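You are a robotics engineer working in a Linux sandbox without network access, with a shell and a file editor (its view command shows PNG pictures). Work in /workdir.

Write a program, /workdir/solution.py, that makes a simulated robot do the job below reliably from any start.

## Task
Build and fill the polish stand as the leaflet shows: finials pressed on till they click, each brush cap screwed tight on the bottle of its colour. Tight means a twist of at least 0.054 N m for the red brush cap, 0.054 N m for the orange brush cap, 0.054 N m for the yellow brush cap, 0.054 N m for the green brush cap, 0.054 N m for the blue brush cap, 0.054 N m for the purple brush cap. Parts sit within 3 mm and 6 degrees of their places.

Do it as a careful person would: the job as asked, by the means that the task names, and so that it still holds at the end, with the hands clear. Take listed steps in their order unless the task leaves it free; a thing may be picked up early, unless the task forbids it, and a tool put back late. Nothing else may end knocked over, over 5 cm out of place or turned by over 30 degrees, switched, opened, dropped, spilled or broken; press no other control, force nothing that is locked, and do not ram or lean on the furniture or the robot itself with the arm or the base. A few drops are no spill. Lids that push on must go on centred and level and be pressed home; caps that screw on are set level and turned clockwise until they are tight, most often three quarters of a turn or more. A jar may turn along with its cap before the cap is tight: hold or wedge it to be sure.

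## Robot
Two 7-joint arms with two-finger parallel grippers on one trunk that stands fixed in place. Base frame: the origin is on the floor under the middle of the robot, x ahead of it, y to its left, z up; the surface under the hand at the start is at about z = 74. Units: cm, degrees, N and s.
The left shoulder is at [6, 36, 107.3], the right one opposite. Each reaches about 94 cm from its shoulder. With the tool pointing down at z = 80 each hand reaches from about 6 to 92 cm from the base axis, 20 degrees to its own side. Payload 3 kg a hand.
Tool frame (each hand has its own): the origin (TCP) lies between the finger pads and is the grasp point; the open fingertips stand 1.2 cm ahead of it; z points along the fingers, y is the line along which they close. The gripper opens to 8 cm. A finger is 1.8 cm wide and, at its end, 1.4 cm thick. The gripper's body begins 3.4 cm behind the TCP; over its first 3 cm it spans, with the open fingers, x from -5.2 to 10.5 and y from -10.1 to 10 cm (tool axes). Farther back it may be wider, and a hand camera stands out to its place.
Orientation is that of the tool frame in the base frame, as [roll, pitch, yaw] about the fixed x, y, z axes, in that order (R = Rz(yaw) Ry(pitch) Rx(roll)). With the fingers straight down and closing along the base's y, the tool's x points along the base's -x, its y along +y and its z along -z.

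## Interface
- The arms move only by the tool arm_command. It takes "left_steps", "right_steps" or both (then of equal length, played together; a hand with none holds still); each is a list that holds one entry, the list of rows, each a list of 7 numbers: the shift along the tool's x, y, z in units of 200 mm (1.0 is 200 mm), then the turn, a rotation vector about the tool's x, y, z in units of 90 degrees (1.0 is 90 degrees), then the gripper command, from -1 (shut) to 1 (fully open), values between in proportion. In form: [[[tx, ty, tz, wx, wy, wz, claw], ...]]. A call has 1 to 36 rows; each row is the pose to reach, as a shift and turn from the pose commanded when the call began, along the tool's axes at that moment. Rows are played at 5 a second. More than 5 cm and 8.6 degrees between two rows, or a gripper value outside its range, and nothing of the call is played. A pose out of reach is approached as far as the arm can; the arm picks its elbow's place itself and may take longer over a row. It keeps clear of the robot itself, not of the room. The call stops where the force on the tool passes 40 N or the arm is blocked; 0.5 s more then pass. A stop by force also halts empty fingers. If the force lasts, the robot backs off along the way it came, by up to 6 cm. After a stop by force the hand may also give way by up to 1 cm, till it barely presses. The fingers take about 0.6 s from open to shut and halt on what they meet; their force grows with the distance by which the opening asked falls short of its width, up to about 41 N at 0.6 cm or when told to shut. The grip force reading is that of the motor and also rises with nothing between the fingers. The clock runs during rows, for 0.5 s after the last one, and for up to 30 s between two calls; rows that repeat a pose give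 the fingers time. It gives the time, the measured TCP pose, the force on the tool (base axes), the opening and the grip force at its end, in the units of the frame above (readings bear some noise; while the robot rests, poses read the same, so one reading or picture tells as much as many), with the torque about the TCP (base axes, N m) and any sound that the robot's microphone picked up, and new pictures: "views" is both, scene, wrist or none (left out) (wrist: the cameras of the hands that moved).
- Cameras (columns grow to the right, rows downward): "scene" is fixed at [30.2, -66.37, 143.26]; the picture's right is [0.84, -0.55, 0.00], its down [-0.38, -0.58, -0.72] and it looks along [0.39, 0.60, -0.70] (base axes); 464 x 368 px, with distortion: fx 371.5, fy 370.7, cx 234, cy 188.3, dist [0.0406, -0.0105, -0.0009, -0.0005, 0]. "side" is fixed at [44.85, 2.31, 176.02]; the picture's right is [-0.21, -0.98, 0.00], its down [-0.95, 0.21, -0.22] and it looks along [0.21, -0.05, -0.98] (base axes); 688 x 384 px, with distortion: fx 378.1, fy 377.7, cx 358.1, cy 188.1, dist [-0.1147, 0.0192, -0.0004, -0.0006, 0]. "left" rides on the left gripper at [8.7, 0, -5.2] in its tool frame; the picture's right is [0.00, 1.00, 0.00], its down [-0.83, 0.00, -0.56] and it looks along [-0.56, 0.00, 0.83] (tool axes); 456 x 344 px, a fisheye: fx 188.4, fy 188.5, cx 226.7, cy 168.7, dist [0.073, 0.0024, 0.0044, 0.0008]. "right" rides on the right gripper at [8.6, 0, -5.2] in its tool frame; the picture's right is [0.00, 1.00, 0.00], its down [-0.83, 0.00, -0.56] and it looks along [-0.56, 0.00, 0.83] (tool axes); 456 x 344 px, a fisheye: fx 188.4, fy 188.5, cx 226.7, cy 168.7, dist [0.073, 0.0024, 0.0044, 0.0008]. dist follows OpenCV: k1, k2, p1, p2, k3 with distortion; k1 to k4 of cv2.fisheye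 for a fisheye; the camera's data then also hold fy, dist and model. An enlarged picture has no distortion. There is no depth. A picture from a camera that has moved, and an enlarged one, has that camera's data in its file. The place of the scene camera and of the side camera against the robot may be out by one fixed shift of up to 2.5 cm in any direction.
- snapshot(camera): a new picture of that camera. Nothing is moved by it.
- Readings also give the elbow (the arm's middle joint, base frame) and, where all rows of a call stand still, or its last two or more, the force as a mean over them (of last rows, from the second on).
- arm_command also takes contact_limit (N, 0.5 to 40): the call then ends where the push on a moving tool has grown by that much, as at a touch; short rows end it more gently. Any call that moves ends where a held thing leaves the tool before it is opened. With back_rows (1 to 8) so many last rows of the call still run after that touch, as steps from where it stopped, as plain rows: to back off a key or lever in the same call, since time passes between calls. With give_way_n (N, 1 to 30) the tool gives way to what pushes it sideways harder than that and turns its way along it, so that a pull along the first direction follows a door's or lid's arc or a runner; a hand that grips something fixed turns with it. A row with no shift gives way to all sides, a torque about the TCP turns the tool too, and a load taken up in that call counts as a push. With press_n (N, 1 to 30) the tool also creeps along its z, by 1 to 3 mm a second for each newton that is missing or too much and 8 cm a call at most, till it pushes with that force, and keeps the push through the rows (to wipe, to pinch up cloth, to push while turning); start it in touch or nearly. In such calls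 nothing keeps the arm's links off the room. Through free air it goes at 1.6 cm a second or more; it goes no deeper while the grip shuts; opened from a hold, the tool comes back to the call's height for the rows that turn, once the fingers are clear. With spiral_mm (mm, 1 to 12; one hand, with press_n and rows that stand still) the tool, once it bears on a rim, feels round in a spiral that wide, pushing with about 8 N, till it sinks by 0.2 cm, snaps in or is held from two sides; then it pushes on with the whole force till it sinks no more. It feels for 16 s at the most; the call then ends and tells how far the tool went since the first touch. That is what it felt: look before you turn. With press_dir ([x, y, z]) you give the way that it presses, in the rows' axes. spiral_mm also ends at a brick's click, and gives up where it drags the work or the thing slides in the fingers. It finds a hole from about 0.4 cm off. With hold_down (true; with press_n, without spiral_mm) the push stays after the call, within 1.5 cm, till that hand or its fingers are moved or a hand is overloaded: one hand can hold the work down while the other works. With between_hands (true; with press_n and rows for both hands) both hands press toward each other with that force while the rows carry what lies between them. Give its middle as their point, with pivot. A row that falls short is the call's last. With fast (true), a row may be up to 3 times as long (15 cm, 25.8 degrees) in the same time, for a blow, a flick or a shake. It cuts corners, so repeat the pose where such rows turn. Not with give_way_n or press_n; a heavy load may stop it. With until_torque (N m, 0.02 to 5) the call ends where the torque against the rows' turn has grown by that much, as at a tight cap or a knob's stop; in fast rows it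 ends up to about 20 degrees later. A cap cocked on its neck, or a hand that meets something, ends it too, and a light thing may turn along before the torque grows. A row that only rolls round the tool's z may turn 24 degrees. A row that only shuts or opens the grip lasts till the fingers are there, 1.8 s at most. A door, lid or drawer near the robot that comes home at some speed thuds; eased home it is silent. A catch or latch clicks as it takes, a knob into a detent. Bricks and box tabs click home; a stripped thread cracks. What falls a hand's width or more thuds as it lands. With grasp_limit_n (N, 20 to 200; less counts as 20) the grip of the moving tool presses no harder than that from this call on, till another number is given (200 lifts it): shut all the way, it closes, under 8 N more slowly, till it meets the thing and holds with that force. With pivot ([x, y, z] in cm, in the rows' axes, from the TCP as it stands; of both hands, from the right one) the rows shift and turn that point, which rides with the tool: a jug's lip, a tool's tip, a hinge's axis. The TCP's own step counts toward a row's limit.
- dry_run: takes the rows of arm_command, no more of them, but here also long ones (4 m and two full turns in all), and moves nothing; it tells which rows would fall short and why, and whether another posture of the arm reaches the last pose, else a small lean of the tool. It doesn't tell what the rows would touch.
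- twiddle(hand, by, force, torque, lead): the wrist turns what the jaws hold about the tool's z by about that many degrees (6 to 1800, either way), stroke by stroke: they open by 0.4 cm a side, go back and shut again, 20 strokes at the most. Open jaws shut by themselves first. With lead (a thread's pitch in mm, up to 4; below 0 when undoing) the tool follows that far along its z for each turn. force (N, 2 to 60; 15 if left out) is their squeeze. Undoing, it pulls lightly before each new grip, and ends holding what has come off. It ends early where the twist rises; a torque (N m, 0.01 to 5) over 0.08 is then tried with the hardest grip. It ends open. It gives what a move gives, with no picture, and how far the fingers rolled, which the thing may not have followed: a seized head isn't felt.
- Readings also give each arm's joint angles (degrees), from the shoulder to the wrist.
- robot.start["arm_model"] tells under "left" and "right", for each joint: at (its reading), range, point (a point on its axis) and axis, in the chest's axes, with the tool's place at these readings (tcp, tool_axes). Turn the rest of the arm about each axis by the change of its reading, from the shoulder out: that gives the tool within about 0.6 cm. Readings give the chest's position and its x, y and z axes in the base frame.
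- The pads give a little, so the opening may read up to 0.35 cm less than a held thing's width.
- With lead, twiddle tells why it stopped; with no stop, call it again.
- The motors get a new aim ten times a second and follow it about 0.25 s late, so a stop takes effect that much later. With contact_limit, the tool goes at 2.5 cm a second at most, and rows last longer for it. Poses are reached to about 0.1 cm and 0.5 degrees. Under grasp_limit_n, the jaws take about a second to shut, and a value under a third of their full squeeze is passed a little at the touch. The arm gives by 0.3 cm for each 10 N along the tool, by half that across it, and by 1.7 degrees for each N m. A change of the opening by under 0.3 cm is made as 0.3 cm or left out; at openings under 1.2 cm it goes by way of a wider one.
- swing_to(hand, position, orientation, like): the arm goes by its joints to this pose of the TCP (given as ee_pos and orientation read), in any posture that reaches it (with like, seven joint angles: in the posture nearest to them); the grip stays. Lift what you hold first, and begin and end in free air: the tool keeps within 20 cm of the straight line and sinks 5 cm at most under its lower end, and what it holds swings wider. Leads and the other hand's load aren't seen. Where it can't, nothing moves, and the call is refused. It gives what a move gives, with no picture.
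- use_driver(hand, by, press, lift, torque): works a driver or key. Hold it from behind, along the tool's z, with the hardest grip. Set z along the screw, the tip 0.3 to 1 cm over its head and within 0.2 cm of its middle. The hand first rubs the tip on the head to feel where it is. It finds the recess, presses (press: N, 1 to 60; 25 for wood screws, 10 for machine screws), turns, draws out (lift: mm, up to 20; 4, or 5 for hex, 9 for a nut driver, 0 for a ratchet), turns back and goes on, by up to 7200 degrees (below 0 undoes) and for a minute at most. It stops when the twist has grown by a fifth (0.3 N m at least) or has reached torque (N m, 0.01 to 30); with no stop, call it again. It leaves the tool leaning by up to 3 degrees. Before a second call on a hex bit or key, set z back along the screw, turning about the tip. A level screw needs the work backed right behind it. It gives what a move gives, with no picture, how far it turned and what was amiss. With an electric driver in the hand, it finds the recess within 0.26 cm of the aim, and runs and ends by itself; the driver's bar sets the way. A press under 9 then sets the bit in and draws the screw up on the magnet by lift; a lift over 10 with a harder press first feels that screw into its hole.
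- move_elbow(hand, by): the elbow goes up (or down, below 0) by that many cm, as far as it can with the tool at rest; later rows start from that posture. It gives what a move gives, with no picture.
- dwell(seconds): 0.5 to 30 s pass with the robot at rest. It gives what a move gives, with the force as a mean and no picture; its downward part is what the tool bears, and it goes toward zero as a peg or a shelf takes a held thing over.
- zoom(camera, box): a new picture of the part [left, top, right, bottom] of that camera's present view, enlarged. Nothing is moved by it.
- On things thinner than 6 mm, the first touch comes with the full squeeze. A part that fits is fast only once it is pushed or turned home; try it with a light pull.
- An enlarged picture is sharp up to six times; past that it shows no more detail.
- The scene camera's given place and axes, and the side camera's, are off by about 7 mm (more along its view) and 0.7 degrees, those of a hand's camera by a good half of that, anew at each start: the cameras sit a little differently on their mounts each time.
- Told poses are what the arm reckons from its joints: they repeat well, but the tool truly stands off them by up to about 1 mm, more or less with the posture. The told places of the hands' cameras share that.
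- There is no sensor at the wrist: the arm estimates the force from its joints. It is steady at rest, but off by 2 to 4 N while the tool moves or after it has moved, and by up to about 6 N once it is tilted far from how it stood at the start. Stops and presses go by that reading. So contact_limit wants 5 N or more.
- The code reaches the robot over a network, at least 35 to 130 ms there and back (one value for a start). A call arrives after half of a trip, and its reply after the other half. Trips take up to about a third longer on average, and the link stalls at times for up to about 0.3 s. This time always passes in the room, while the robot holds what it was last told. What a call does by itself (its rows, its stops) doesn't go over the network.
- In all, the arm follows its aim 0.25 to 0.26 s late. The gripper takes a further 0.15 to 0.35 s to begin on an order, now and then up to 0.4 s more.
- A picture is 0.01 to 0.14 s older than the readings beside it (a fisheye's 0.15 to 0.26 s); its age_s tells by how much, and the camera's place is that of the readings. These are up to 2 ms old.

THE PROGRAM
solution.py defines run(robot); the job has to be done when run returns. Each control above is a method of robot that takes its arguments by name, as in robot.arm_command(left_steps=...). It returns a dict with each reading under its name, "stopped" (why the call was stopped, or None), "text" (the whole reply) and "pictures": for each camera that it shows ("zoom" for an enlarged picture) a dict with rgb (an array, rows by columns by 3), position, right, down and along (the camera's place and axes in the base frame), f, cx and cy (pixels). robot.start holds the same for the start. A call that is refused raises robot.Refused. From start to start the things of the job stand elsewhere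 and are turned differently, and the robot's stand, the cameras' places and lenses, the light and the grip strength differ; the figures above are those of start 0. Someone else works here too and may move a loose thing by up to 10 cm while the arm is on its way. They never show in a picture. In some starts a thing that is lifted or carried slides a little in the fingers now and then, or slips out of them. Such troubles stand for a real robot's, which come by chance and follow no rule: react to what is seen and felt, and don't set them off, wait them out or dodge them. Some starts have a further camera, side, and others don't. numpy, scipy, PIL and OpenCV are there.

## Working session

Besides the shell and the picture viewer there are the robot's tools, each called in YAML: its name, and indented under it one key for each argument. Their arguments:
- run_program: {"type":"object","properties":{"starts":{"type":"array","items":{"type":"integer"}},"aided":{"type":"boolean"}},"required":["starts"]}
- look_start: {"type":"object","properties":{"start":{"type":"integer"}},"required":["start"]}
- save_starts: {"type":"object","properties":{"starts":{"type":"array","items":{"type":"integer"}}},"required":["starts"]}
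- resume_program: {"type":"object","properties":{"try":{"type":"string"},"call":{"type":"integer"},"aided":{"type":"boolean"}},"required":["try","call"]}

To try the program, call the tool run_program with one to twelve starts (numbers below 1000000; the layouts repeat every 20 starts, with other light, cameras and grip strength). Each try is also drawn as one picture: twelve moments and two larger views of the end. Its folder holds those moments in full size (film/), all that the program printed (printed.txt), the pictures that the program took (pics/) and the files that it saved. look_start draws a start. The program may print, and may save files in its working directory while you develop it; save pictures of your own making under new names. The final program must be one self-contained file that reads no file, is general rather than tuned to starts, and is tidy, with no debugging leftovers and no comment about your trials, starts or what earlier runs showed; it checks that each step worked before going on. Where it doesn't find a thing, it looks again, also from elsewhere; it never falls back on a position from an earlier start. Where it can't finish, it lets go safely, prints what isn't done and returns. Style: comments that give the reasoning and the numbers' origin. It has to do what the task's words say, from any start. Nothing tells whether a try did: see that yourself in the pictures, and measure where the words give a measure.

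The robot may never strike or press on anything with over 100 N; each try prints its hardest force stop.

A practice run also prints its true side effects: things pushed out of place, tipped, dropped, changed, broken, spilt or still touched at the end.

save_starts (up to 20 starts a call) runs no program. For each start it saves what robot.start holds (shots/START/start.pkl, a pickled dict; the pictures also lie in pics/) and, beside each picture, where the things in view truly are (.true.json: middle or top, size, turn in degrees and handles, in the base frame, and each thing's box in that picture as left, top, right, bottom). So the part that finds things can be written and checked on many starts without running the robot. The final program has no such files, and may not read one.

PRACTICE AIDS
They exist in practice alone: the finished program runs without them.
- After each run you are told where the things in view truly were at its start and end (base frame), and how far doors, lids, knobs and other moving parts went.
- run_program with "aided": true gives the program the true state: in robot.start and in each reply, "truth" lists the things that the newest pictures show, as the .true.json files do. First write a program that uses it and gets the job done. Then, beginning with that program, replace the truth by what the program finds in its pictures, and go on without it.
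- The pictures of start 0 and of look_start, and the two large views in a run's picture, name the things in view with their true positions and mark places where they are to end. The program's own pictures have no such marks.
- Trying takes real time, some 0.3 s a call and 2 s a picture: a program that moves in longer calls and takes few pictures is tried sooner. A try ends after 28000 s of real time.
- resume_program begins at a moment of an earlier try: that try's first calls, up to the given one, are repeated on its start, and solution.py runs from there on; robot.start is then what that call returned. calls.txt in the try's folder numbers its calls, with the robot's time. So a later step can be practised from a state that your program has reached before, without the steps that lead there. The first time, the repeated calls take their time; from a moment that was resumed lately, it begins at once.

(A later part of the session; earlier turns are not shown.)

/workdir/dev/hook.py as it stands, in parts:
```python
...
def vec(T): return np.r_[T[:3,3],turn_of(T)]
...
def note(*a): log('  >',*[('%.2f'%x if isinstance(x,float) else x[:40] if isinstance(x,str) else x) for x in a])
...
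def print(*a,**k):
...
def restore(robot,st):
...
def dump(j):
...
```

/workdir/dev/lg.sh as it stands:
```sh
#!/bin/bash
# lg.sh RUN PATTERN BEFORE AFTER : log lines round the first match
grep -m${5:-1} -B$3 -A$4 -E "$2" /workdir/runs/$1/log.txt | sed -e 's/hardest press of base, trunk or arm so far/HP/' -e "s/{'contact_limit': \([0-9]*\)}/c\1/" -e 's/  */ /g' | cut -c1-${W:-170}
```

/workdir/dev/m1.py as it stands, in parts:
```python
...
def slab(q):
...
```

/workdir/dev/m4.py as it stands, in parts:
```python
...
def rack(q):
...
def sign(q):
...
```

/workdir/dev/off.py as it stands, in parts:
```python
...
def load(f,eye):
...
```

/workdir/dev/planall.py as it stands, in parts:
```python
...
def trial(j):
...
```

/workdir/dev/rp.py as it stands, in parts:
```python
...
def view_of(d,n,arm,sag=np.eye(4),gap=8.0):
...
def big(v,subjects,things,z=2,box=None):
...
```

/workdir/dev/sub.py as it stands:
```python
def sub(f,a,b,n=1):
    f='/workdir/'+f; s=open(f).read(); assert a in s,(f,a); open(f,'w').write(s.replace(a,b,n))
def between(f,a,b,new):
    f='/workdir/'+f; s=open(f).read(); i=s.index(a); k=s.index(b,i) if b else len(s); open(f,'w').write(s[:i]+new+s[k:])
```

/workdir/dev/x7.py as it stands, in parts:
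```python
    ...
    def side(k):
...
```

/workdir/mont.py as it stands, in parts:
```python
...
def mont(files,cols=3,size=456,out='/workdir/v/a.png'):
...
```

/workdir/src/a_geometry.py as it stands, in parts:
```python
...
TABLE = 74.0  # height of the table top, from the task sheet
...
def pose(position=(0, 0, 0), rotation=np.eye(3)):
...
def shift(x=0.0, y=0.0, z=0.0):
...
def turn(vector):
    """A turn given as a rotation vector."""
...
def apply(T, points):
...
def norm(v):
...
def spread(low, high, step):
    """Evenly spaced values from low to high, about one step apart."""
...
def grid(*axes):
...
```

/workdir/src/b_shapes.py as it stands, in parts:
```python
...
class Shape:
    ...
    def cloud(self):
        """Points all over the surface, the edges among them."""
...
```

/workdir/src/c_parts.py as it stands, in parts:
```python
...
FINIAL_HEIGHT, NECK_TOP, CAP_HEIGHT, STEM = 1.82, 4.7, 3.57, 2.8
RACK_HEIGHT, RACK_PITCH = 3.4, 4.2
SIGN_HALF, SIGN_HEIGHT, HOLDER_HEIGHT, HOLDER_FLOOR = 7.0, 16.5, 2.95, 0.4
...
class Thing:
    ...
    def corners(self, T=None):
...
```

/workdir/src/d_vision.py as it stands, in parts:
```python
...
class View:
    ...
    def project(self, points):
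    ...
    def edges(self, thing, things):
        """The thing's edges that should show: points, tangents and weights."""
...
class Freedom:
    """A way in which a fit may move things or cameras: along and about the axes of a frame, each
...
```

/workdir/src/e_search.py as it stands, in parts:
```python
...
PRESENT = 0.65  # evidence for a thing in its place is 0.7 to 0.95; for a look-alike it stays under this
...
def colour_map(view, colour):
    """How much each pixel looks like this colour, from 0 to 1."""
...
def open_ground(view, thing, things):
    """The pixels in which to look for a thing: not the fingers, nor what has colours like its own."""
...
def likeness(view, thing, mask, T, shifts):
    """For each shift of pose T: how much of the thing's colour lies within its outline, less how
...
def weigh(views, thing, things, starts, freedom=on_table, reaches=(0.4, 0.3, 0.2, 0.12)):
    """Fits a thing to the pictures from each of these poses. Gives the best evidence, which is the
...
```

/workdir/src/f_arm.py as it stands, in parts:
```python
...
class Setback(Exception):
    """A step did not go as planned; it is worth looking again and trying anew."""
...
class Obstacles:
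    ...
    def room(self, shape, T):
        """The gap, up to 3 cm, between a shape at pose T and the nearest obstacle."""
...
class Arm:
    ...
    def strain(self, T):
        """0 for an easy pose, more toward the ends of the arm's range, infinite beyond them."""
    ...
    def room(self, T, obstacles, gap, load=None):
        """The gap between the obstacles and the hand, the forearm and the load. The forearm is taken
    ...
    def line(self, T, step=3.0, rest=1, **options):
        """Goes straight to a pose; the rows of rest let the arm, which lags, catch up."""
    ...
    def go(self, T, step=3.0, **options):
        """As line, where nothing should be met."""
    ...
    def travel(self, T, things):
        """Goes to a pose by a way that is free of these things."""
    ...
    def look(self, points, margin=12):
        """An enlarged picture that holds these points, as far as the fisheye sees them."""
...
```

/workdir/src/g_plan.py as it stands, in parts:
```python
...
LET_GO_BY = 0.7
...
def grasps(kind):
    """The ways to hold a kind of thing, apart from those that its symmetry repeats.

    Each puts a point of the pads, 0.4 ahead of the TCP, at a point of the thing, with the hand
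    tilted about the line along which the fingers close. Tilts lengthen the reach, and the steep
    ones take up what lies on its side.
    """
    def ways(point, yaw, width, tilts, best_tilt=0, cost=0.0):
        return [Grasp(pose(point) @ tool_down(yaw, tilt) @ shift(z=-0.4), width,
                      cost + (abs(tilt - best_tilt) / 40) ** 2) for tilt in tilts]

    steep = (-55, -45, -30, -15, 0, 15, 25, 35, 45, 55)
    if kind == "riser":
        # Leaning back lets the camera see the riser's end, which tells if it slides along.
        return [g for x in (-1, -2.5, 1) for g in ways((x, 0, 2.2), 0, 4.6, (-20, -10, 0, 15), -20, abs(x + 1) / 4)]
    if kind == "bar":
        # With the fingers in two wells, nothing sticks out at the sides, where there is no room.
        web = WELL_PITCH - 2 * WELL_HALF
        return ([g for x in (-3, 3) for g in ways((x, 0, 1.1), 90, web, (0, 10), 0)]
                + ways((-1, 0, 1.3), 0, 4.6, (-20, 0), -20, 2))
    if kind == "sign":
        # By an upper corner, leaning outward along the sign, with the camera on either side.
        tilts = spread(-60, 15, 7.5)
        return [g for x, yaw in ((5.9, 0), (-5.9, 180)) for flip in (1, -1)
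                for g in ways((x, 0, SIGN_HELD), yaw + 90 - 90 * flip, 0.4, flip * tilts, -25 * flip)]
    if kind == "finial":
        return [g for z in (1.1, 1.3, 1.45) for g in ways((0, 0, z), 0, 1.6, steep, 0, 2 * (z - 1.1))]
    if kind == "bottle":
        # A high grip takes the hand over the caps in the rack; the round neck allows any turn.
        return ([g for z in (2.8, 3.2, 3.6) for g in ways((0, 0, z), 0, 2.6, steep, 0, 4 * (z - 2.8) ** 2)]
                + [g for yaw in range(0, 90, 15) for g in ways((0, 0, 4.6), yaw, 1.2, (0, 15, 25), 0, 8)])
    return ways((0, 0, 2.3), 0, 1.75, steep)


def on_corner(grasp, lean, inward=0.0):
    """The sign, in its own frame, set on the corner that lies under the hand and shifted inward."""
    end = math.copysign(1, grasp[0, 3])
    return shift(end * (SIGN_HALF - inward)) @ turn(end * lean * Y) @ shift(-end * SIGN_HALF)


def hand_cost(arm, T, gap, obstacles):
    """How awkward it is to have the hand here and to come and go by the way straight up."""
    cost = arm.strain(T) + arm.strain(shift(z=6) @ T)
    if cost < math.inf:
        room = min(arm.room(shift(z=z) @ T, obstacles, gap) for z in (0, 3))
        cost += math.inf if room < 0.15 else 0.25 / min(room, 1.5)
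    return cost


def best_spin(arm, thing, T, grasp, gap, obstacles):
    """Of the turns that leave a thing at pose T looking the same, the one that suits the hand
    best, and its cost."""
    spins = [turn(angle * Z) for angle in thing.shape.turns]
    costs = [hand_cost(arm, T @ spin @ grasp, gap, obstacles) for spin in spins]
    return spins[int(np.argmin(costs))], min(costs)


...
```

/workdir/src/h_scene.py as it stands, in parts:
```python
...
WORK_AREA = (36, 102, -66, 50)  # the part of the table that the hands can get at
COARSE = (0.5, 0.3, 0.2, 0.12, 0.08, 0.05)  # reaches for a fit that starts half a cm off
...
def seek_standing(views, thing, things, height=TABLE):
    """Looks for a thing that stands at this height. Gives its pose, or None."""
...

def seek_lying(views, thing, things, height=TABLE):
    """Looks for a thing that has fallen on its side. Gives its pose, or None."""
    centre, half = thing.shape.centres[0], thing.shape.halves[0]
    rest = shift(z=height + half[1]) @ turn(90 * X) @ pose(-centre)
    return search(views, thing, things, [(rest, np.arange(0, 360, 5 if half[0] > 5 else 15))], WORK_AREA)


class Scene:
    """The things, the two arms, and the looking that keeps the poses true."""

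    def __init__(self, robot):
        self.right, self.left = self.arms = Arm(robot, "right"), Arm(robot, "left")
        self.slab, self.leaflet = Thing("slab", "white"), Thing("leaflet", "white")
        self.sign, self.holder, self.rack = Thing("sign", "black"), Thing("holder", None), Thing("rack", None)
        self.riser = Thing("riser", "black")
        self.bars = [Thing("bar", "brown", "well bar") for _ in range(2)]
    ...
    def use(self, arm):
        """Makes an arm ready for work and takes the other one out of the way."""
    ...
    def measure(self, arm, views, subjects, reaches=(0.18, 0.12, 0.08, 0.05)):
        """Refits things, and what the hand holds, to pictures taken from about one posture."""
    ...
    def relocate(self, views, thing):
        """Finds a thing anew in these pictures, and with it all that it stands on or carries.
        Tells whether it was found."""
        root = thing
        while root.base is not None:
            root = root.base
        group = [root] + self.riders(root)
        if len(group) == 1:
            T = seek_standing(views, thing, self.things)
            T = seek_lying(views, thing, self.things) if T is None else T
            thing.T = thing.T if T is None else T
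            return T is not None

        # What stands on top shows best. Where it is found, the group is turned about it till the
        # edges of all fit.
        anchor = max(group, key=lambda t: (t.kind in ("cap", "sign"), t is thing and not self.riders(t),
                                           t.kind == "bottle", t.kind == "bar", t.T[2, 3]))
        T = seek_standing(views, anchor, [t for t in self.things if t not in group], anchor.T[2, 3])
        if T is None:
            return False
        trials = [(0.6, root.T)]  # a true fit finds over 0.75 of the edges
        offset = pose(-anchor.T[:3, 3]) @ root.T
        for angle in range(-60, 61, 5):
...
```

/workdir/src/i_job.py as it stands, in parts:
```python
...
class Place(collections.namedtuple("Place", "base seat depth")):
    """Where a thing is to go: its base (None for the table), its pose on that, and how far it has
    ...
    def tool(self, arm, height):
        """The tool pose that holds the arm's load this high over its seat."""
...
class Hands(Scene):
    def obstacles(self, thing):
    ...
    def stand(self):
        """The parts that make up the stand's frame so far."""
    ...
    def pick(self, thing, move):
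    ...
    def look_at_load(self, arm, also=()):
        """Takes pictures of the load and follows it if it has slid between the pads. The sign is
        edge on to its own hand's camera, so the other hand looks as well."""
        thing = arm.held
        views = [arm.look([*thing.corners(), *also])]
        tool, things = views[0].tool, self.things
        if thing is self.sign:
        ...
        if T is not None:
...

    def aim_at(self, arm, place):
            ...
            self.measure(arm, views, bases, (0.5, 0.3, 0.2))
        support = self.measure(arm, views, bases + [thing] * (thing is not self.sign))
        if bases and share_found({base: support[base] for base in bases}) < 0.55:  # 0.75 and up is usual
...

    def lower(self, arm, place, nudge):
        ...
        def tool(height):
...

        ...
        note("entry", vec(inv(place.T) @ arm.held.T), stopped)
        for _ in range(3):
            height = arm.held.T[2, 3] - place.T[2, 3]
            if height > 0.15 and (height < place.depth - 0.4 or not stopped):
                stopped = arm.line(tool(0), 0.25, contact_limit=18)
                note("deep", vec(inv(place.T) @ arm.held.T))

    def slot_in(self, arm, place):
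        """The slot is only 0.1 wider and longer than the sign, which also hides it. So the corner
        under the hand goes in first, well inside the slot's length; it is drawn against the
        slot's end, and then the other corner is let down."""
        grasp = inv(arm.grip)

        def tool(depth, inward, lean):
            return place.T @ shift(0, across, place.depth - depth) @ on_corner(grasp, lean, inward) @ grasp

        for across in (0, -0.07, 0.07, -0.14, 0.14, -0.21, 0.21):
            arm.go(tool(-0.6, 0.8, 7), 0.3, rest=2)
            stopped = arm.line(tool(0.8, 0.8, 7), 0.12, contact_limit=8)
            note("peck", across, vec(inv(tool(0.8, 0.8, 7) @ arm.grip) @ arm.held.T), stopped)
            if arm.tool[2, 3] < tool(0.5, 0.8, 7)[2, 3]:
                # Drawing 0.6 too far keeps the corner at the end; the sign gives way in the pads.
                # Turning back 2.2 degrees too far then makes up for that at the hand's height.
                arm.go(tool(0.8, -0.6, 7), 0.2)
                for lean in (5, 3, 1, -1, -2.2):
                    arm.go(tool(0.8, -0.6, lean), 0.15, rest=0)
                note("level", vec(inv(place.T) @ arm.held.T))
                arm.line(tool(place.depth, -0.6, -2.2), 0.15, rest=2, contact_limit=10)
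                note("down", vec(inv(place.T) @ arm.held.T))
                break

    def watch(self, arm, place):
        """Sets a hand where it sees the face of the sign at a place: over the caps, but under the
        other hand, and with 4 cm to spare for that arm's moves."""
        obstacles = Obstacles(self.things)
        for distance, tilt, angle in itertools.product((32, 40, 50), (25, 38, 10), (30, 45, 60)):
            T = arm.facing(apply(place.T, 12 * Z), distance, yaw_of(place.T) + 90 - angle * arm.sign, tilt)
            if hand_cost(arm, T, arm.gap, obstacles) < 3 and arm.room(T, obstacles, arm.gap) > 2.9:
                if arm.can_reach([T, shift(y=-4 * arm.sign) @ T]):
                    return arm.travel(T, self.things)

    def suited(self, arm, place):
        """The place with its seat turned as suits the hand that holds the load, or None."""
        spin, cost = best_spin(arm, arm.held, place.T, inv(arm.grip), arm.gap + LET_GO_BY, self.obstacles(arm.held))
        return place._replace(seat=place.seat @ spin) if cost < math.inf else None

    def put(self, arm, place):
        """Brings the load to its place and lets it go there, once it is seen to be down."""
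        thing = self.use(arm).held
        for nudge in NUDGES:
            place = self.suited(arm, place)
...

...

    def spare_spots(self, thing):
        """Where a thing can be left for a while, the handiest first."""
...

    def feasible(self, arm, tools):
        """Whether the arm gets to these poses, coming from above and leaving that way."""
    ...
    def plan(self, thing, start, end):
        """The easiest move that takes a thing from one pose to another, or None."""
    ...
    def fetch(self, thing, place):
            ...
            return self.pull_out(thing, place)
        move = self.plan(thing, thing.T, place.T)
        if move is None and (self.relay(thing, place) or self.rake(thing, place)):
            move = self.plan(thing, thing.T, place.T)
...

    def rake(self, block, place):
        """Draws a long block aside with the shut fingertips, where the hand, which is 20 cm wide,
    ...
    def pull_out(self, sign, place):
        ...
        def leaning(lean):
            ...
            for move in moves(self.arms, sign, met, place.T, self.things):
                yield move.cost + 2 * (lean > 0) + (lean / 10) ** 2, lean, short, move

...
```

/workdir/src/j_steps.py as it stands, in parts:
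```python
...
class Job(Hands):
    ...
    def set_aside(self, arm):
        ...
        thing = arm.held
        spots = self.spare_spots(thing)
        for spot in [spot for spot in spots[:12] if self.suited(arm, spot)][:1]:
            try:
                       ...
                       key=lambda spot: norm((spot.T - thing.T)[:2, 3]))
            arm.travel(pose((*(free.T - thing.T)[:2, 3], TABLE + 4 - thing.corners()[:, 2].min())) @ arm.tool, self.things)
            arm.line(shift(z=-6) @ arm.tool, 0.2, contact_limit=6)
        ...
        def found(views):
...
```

```bash
cd /workdir && W=220 dev/lg.sh 033_start110 "left the tool" 4 10; W=220 dev/lg.sh 030_start90 "left the tool" 6 2; cat > /tmp/t.py <<'E'
exec(open('/workdir/dev/rp.py').read())
j=restore(None,pickle.load(open('runs/033_start104/st_09.pkl','rb'))); thing=j.bottles['orange']
thing.T=pose([57.88,-2.22,75.31])@turn([72.38,64.22,64.22]); print(thing.T[:3,2]); dump(j)
obs=j.obstacles(thing)
for arm in j.arms:
  for g in grasps('bottle'):
    for a in (0,90,180,270):
        T=thing.T@turn(a*Z)@g.pose
        if T[2,2]<-0.3 and abs(T[2,1])<.1 and abs(g.pose[2,3]-2.8)<0.45 and arm is j.right: print(arm.side,a,g.pose[:3,3],T[:3,2],'camera up %.2f'%T[2,0],'strain %.1f room %.2f'%(arm.strain(T),arm.room(T,obs,3.8)))
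E
python3 /tmp/t.py
```

```text
 measure [73] sag [ 0.11 -0.03 0.03] orange bottle 0.96/93 [0.01 0.03 0.11]
 > grip [ 0. -0.03 -0.05 -0.07 -0.23 -0.19]
257 461 l 8 [44.12, 23.96, 82.75] [-179.9, -0.2, 154.7] F [0.7, -0.5, -2.6] g 2.52 39.2 
258 462 l 1 [44.1, 24.01, 84.79] [-179.9, -0.2, 154.7] F [0.6, -0.6, -2.1] g 2.52 39.1 
259 463 l 8 [54.79, 10.73, 84.8] [179.8, -0.4, 165.7] F [-0.1, -0.3, -0.2] g 0.0 28.4 stopped in row 5 (left hand): the held thing left the tool; the commanded pose is now the measured one
## Setback at the orange bottle: the orange bottle has slipped out of the fingers.
260 464 l 2 [54.77, 10.71, 84.78] [179.9, -0.3, 165.6] F [0.0, -0.4, -1.0] g 0.81 0.2 
261 467 l 10 c15 [54.77, 10.75, 88.72] [179.9, -0.3, 165.6] F [1.0, -0.1, -3.0] g 0.81 0.2 
262 469 l 7 [47.58, 10.74, 102.34] [-179.9, -9.8, 179.9] F [0.5, -0.6, -1.0] g 0.81 0.2 
264 472 l 14 [53.53, 15.45, 102.87] [-179.8, -14.9, 105.0] F [-0.8, -1.0, -1.0] g 0.81 0.0 
 > seated orange bottle 0.24 [-0.09 0.03 -0.14 -0.12 -1.71 -0.09]
 > found orange bottle [50.98 15.66 74. 0. 0. 73.43]
 > plan orange bottle left [ 0.1 -0. 3.19 -178.46 0. 23.49] 1.17
266 475 l 2 [53.53, 15.45, 102.87] [-179.8, -14.9, 105.0] F [-0.8, -1.0, -1.0] g 3.81 0.1 
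267 478 l 11 [51.03, 15.77, 83.33] [-180.0, 15.0, 73.4] F [1.6, -0.1, -0.9] g 3.81 0.1 
605 1365 l 9 c10 [89.01, 14.11, 93.17] [179.5, 74.8, -149.0] F [-2.1, 0.5, 2.4] g 5.5 0.1 the left forearm leant on something, up to 6 N | HP: 45 N | stops so far: 4
606 1368 l 11 c10 [89.13, 13.93, 90.61] [-178.1, 75.1, -146.7] F [-0.7, -0.6, 3.2] g 5.5 0.1 the left forearm leant on something, up to 31 N | HP: 45 N | stops so far: 4
607 1369 l 2 [89.17, 13.97, 90.66] [-177.4, 75.2, -146.1] F [-1.2, -0.7, 3.0] g 2.78 0.1 the left forearm leant on something, up to 32 N | HP: 45 N | stops so far: 4
608 1371 l 2 [89.15, 13.97, 90.66] [-178.6, 75.3, -147.2] F [-1.0, -0.4, 3.2] g 2.39 0.1 the left forearm leant on something, up to 33 N | HP: 45 N | stops so far: 4
609 1372 l 2 [89.13, 13.98, 90.61] [-177.6, 75.0, -146.4] F [-1.1, -0.3, 2.9] g 2.0 0.0 the left forearm leant on something, up to 33 N | HP: 45 N | stops so far: 4
610 1374 l 2 [89.1, 13.93, 90.69] [-177.0, 75.2, -145.8] F [-1.1, -0.6, 2.1] g 1.59 0.2 the left forearm leant on something, up to 32 N | HP: 45 N | stops so far: 4
611 1375 l 2 [89.15, 13.95, 90.67] [-177.2, 75.3, -145.8] F [-0.3, -0.5, 2.4] g 0.94 0.8 the left forearm leant on something, up to 32 N | HP: 45 N | stops so far: 4 | stopped in row 2 (left hand): the held thing left th
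612 1376 l 2 [89.19, 13.93, 90.74] [-176.9, 75.3, -145.5] F [-0.1, -0.9, 2.4] g 0.35 43.9 the left forearm leant on something, up to 31 N | HP: 45 N | stops so far: 4
613 1377 l 4 [88.45, 14.32, 90.73] [-173.6, 75.6, -141.8] F [3.3, -2.8, 8.2] g 0.37 44.1 the left forearm leant on something, up to 9 N | HP: 45 N | stops so far: 4
[ 0.99 -0.12 -0.  ]
right 90 [0.33 0.   3.03] [-0.57  0.07 -0.82] camera up -0.57 strain 0.4 room -1.57
right 90 [0.28 0.   3.08] [-0.7   0.08 -0.71] camera up -0.71 strain 1.8 room -2.51
right 90 [0.2  0.   3.15] [-0.86  0.1  -0.5 ] camera up -0.87 strain inf room -5.34
right 270 [-0.17  0.    3.16] [-0.9   0.11 -0.42] camera up 0.91 strain inf room -2.48
right 270 [-0.23  0.    3.13] [-0.81  0.1  -0.57] camera up 0.82 strain inf room -2.46
right 270 [-0.28  0.    3.08] [-0.7   0.08 -0.71] camera up 0.71 strain 1.6 room -2.35
right 270 [-0.33  0.    3.03] [-0.57  0.07 -0.82] camera up 0.57 strain 0.1 room -1.57
```

```bash
cd /workdir && python3 - <<'E'
exec(open('/workdir/dev/sub.py').read())
# grasps
between('src/g_plan.py','''    steep = (-55''','''    if kind == "riser":''','''    def fallen(heights, width):
        """Steep grasps, so far off the axis that the fingertips clear what the thing lies on."""
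        for z, tilt in itertools.product(heights, (-90, -65, -55, -45, -35, 35, 45, 55, 65, 90)):
            tip = 0.8 * abs(math.sin(math.radians(tilt))) + 0.9 * math.cos(math.radians(tilt))
            yield from ways((-np.sign(tilt) * max(0, tip + 0.3 - width / 2), 0, z), 0, width, [tilt], tilt, 3)

    upright = (-45, -30, -15, 0, 15, 25, 35, 45, 55)
''')
between('src/g_plan.py','''    if kind == "finial":''','''def on_corner''','''    if kind == "finial":
        return [*(g for z in (1.1, 1.3, 1.45) for g in ways((0, 0, z), 0, 1.6, upright, 0, 2 * (z - 1.1))),
                *fallen((1.1, 1.45), 1.6)]
    if kind == "bottle":
        # A high grip takes the hand over the caps in the rack; the round neck allows any turn.
        return [*(g for z in (2.8, 3.2, 3.6) for g in ways((0, 0, z), 0, 2.6, upright, 0, 4 * (z - 2.8) ** 2)),
                *(g for yaw in range(0, 90, 15) for g in ways((0, 0, 4.6), yaw, 1.2, (0, 15, 25), 0, 8)),
                *fallen((2.0, 2.8, 3.2), 2.6)]
    return [*ways((0, 0, 2.3), 0, 1.75, upright), *fallen((1.5, 2.3), 1.75)]


''')
sub('src/g_plan.py','''tilted about the line along which the fingers close. Tilts lengthen the reach, and the steep
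    ones take up what lies on its side.''','''tilted about the line along which the fingers close, which lengthens the reach.''')
between('src/g_plan.py','def hand_cost','def best_spin','''def hand_cost(arm, T, gap, obstacles):
    """How awkward it is to have the hand here and to come and go by the way straight up, for
    which its fingers should close along a level line."""
    if T[2, 2] > -0.2 or abs(T[2, 1]) > 0.6:
        return math.inf
    cost = arm.strain(T) + arm.strain(shift(z=6) @ T) + (T[2, 1] / 0.175) ** 2
    for z in (0, 3):
        room = arm.room(shift(z=z) @ T, obstacles, gap) if cost < math.inf else 0
        if room < 0.15:
            return math.inf
        least = room if z == 0 else min(least, room)
    return cost + 0.25 / min(least, 1.5)


''')
between('src/g_plan.py','''    for z in (0, 3):
        room''','def best_spin','''    if cost < math.inf:
        room = min(arm.room(shift(z=z) @ T, obstacles, gap) for z in (0, 3))
        cost += math.inf if room < 0.15 else 0.25 / min(room, 1.5)
    return cost


''')
sub('src/i_job.py','move.cost + 2 * (lean > 0) + (lean / 10) ** 2, lean','move.cost + 2 * (lean > 0), lean')
# aim_at
between('src/i_job.py','''        thing = arm.held
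        mouth''','''        support = self.measure''','''        thing, views, bases = arm.held, [], []
        if place.base is not None:
            bases = [place.base]
            if place.base not in (self.rack, self.holder):
                bases = list(dict.fromkeys(self.stand() + bases))
            views = [arm.look(bases[0].corners())]
            if thing is self.riser and len(views[0].edges(self.slab, self.things)[0]) < 40:
                arm.go(shift(x=-6) @ arm.tool, rest=3)  # it hides the slab, so a look past its side
                views = [arm.look(self.slab.corners())]
        mouth = grid((-1.5, 1.5), (-1.5, 1.5), place.depth + thing.shape.corners()[..., 2].min())
        views.append(self.look_at_load(arm, apply(place.T, mouth)))
        if bases:
            self.measure(arm, views, bases, (0.5, 0.3, 0.2))
''')
between('src/i_job.py','    def suited(','    def put(','''    def suited(self, arm, place):
        """The place with its seat turned as suits the hand that holds the load, or None."""
        obstacles = self.obstacles(arm.held)
        places = [place._replace(seat=place.seat @ turn(angle * Z)) for angle in arm.held.shape.turns]
        costs = [hand_cost(arm, place.tool(arm, 0), arm.gap + LET_GO_BY, obstacles) for place in places]
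        return next((places[k] for k in np.argsort(costs)
                     if costs[k] < math.inf and self.feasible(arm, [places[k].tool(arm, 0)])), None)

''')
between('src/i_job.py','    def spare_spots(','    def feasible(','''    def free_spots(self, thing, radius):
        """Places on the table with this much room round them, the handiest first."""
        obstacles = self.obstacles(thing)
        spots = [shift(x, y, TABLE) @ turn(90 * Z) for x, y in grid(spread(42, 78, 4), spread(-52, 40, 4))]
        return [Place(None, T, 0) for T in sorted(spots, key=lambda T: norm(T[:2, 3] - (54, 0)))
                if np.linalg.norm(obstacles.cloud[:, :2] - T[:2, 3], axis=1).min() > radius
                and obstacles.room(thing.shape, shift(z=6) @ T @ shift(z=-3 * (thing.kind != "cap"))) > 2.9]

    def spare_spots(self, thing):
        """Where a thing can be left upright for a while, the handiest first."""
        if thing is self.sign:
            return [Place(self.holder, shift(z=HOLDER_FLOOR), HOLDER_HEIGHT - HOLDER_FLOOR)]
        if thing.kind != "cap":
            return self.free_spots(thing, 6)[:8] + self.free_spots(thing, 14)[:4]
        caps = [cap for cap in self.things if cap.kind == "cap" and cap is not thing]
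        holes = [Place(self.rack, shift(RACK_PITCH * (k - 2.5), 0, RACK_HEIGHT), STEM) for k in range(6)]
        return [hole for hole in holes
                if self.rack.T is not None and all(norm((hole.T - cap.T)[:3, 3]) > 2 for cap in caps)]

''')
between('src/i_job.py','''        move = self.plan(thing, thing.T, place.T)
        if move is None and''','    def rake(','''        for _ in range(3):
            move = self.plan(thing, thing.T, place.T)
            if move:
                self.pick(thing, move)
                return move.arm
            if not (self.relay(thing, place) or self.rake(thing, place) or self.lay_out(thing, place)):
                break
        raise Setback(f"neither hand can bring the {thing.name} to its place")

    def relay(self, thing, place):
        """Takes a thing to a spot from which a hand can bring it on. Tells whether there is one."""
        options = []
        for spot in self.spare_spots(thing):
            first = self.plan(thing, thing.T, spot.T)
            second = first and self.plan(thing, spot.T, place.T)
            if second:
                options.append((first.cost + second.cost, first, spot))
        if options:
            _, move, spot = min(options, key=lambda option: option[0])
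            note("relay", thing.name, move.arm.side, vec(spot.seat))
            self.pick(thing, move)
            self.put(move.arm, spot)
        return bool(options)

    def lay_out(self, thing, place):
        """To stand a fallen thing up, the hand has to lean far over from the side of its top. Where
        there is no room for that, it is first laid elsewhere. Tells whether that was of any use."""
        if thing.T[2, 2] > 0.95:
            return False
        for spot, yaw in itertools.product(self.free_spots(thing, 14)[:12:3], (90, 45, 135, 0, 180)):
            spot = spot._replace(seat=spot.seat @ turn(yaw * Z) @ on_side(thing))
            move = self.plan(thing, thing.T, spot.T)
            if move and any(self.plan(thing, spot.T, goal.T) for goal in [place] + self.spare_spots(thing)[-3:]):
                note("lay out", thing.name, move.arm.side, vec(spot.seat))
                self.pick(thing, move)
                self.put(move.arm, spot)
                return True
        return False

''')
between('src/j_steps.py','''        spots = self.spare_spots(thing)
''','''            arm.travel(pose((*(free''','''        spot = next((spot for spot in self.spare_spots(thing) if self.suited(arm, spot)), None)
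        if spot:
            try:
                return self.put(arm, spot)
            except Setback as setback:
                print(f"Setting the {thing.name} aside: {setback}.")
        if self.use(arm).held:
            middle = thing.corners().mean(0)
            radius = np.linalg.norm(thing.corners() - middle, axis=1).max() + 5
            free = min(self.free_spots(thing, radius) or self.free_spots(thing, 0),
                       key=lambda spot: norm((spot.T[:3, 3] - middle)[:2]))
''')
sub('src/j_steps.py','pose((*(free.T - thing.T)[:2, 3], TABLE + 4','shift(*(free.T[:3, 3] - middle)[:2], TABLE + 4')
sub('src/j_steps.py','- thing.corners()[:, 2].min())) @ arm.tool','- thing.corners()[:, 2].min()) @ arm.tool')
between('src/h_scene.py','def seek_lying(','class Scene:','''def on_side(thing):
    """The pose of a thing that lies on the plane z = 0, with its top toward x."""
    return shift(z=thing.shape.halves[0, 0]) @ turn(90 * Y) @ pose(-thing.shape.centres[0])


def seek_fallen(views, thing, things):
    """Looks for a small thing that may have landed anyhow, on the table or on something else. Its
    colour in pictures from several sides gives its middle; there, all its leans are tried."""
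    def tumbling(trial):
        return Freedom(trial.T @ pose(centre), (0.5, 0.5, 0.5, 10, 10, 10 * (thing.kind == "bottle")), [trial])

    others, centre = [other for other in things if other is not thing], thing.shape.centres[0]
    masks = [open_ground(view, thing, others) for view in views]
    heights = TABLE + spread(0.8, 11, 0.6)
    points = grid(spread(*WORK_AREA[:2], 0.6), spread(*WORK_AREA[2:], 0.6), heights)
    likes = []
    for view, mask in zip(views, masks):
        like = cv2.GaussianBlur(colour_map(view, thing.colour) * mask, (0, 0), view.focal * thing.shape.halves[0, 0] / 50)
        pixels = view.project(points.reshape(-1, len(heights), 3)).astype(np.float32)
        likes.append(cv2.remap(like, pixels, None, cv2.INTER_LINEAR).ravel())
    likes = np.sort(likes, 0)
    merit = likes[-2] + likes.mean(0) / 2  # it takes two pictures to fix a point
    leans = [turn(yaw * Z) @ turn(lean * Y) @ turn(spin * Z) @ pose(-centre)
             for lean in (0, 25, 50, 72, 90, 108) for yaw in range(0, 360 if lean else 1, 20)
             for spin in ((0, 30, 60) if thing.kind == "bottle" else (0,))]
    shifts = grid(*[spread(-0.8, 0.8, 0.4)] * 3)
    best = (PRESENT, None)
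    for _ in range(3):
        if merit.max() < 0.3:
            break
        point = points[merit.argmax()]
        merit[np.linalg.norm(points - point, axis=1) < 2.5] = 0
        starts = []
        for T in pose(point) @ np.array(leans):
            scores = sum(likeness(view, thing, mask, T, shifts) for view, mask in zip(views, masks))
            starts.append((scores.max(), pose(shifts[scores.argmax()]) @ T))
        starts = [T for _, T in sorted(starts, key=lambda start: -start[0])[:40]]
        best = max(best, weigh(views, thing, others, starts, tumbling, COARSE[:4]), key=lambda found: found[0])
    note("fallen", thing.name, best[0])
    return best[1]


''')
between('src/h_scene.py','''        if len(group) == 1:''','''        # What stands on top''','''        if len(group) == 1:
            T = None if thing.kind == "cap" else seek_standing(views, thing, self.things)
            if T is None and thing.kind in ("bottle", "cap", "finial"):
                T = seek_fallen(views, thing, self.things)
            thing.T = thing.T if T is None else T
            return T is not None

''')
E
cat > /tmp/t.py <<'E'
exec(open('/workdir/dev/rp.py').read())
d='runs/033_start104'
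j=restore(None,pickle.load(open(d+'/st_09.pkl','rb'))); thing=j.bottles['orange']
vs=[view_of(d,n,j.right,gap=0.8) for n in (117,118)]
t=time.time(); T=seek_fallen(vs,thing,j.things); print(time.time()-t,T[:3,3],T[:3,:3])
thing.T=T; mont([big(v,[thing],j.things,1) for v in vs],2,700)
E
python3 /tmp/t.py; tail -1 /tmp/log.txt
```

```text
5.511636018753052 [57.82 -2.25 75.66] [[ 0.02  0.04  1.  ]
 [-0.01  1.   -0.04]
 [-1.   -0.01  0.02]]
  > fallen orange bottle 0.75
```

View /workdir/v/a.png

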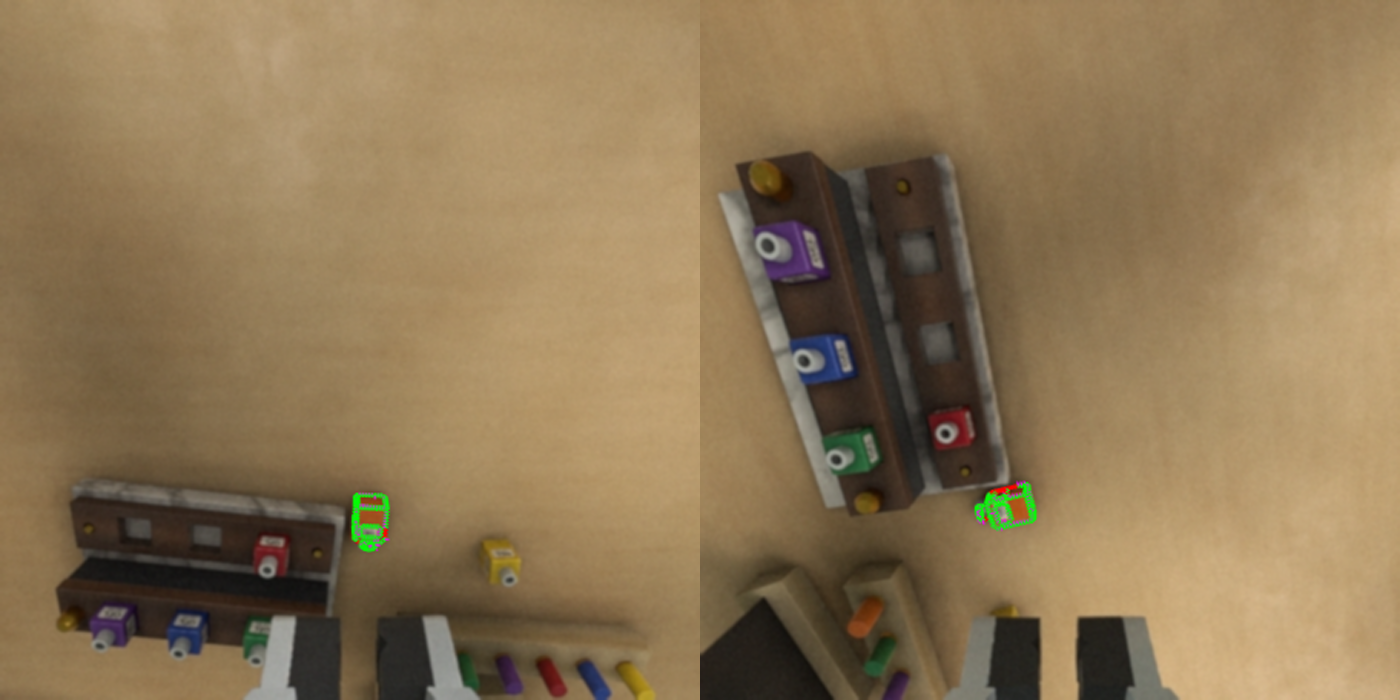

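```bash
cd /workdir && ls && wc -l src/*.py && ls dev && cat build.py
```

```text
build.py
dev
mont.py
pics
reach.py
runs
shots
solution.py
src
src_bak_0730
src_bak_0840
src_old1
start0
tr.py
v
   70 src/a_geometry.py
  154 src/b_shapes.py
  103 src/c_parts.py
  159 src/d_vision.py
  201 src/e_search.py
  288 src/f_arm.py
   98 src/g_plan.py
  270 src/h_scene.py
  338 src/i_job.py
  186 src/j_steps.py
 1867 total
base0.py
cal.pkl
cases.pkl
col.pkl
e1.py
e2.py
e3.py
e4.py
e5.py
full.py
hook.py
ik.py
inhand.py
lf.py
lg.sh
m1.py
m2.py
m3.py
m4.py
meas.py
mkcases.py
mkscenes.py
off.py
planall.py
pv.py
q.pkl
q2.pkl
q3.pkl
rp.py
scenes.pkl
signmc.py
signtip.py
sub.py
t1.py
t2.py
t3.py
t4.py
t5.py
t6.py
t7.py
tcases.py
tcases2.py
u1.py
u2.py
u3.py
u4.py
vcase.py
x1.py
x10.py
x11.py
x2.py
x3.py
x4.py
x5.py
x6.py
x7.py
x8.py
x9.py
y1.py
import sys,glob,base64,zlib
"build.py final | build.py dev [experiment.py [state.pkl]]"
src=''.join(open(f).read() for f in sorted(glob.glob('/workdir/src/[a-z]*_*.py')))
if sys.argv[1]!='final':
    src+=open('/workdir/dev/hook.py').read()
    if len(sys.argv)>3: src+='\nSTATE=%r\n'%base64.b64encode(zlib.compress(open(sys.argv[3],'rb').read()))
    if len(sys.argv)>2: src+=open(sys.argv[2]).read()
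else: src=src.rstrip()+'\n'
compile(src,'solution.py','exec'); open('/workdir/solution.py','w').write(src)
```

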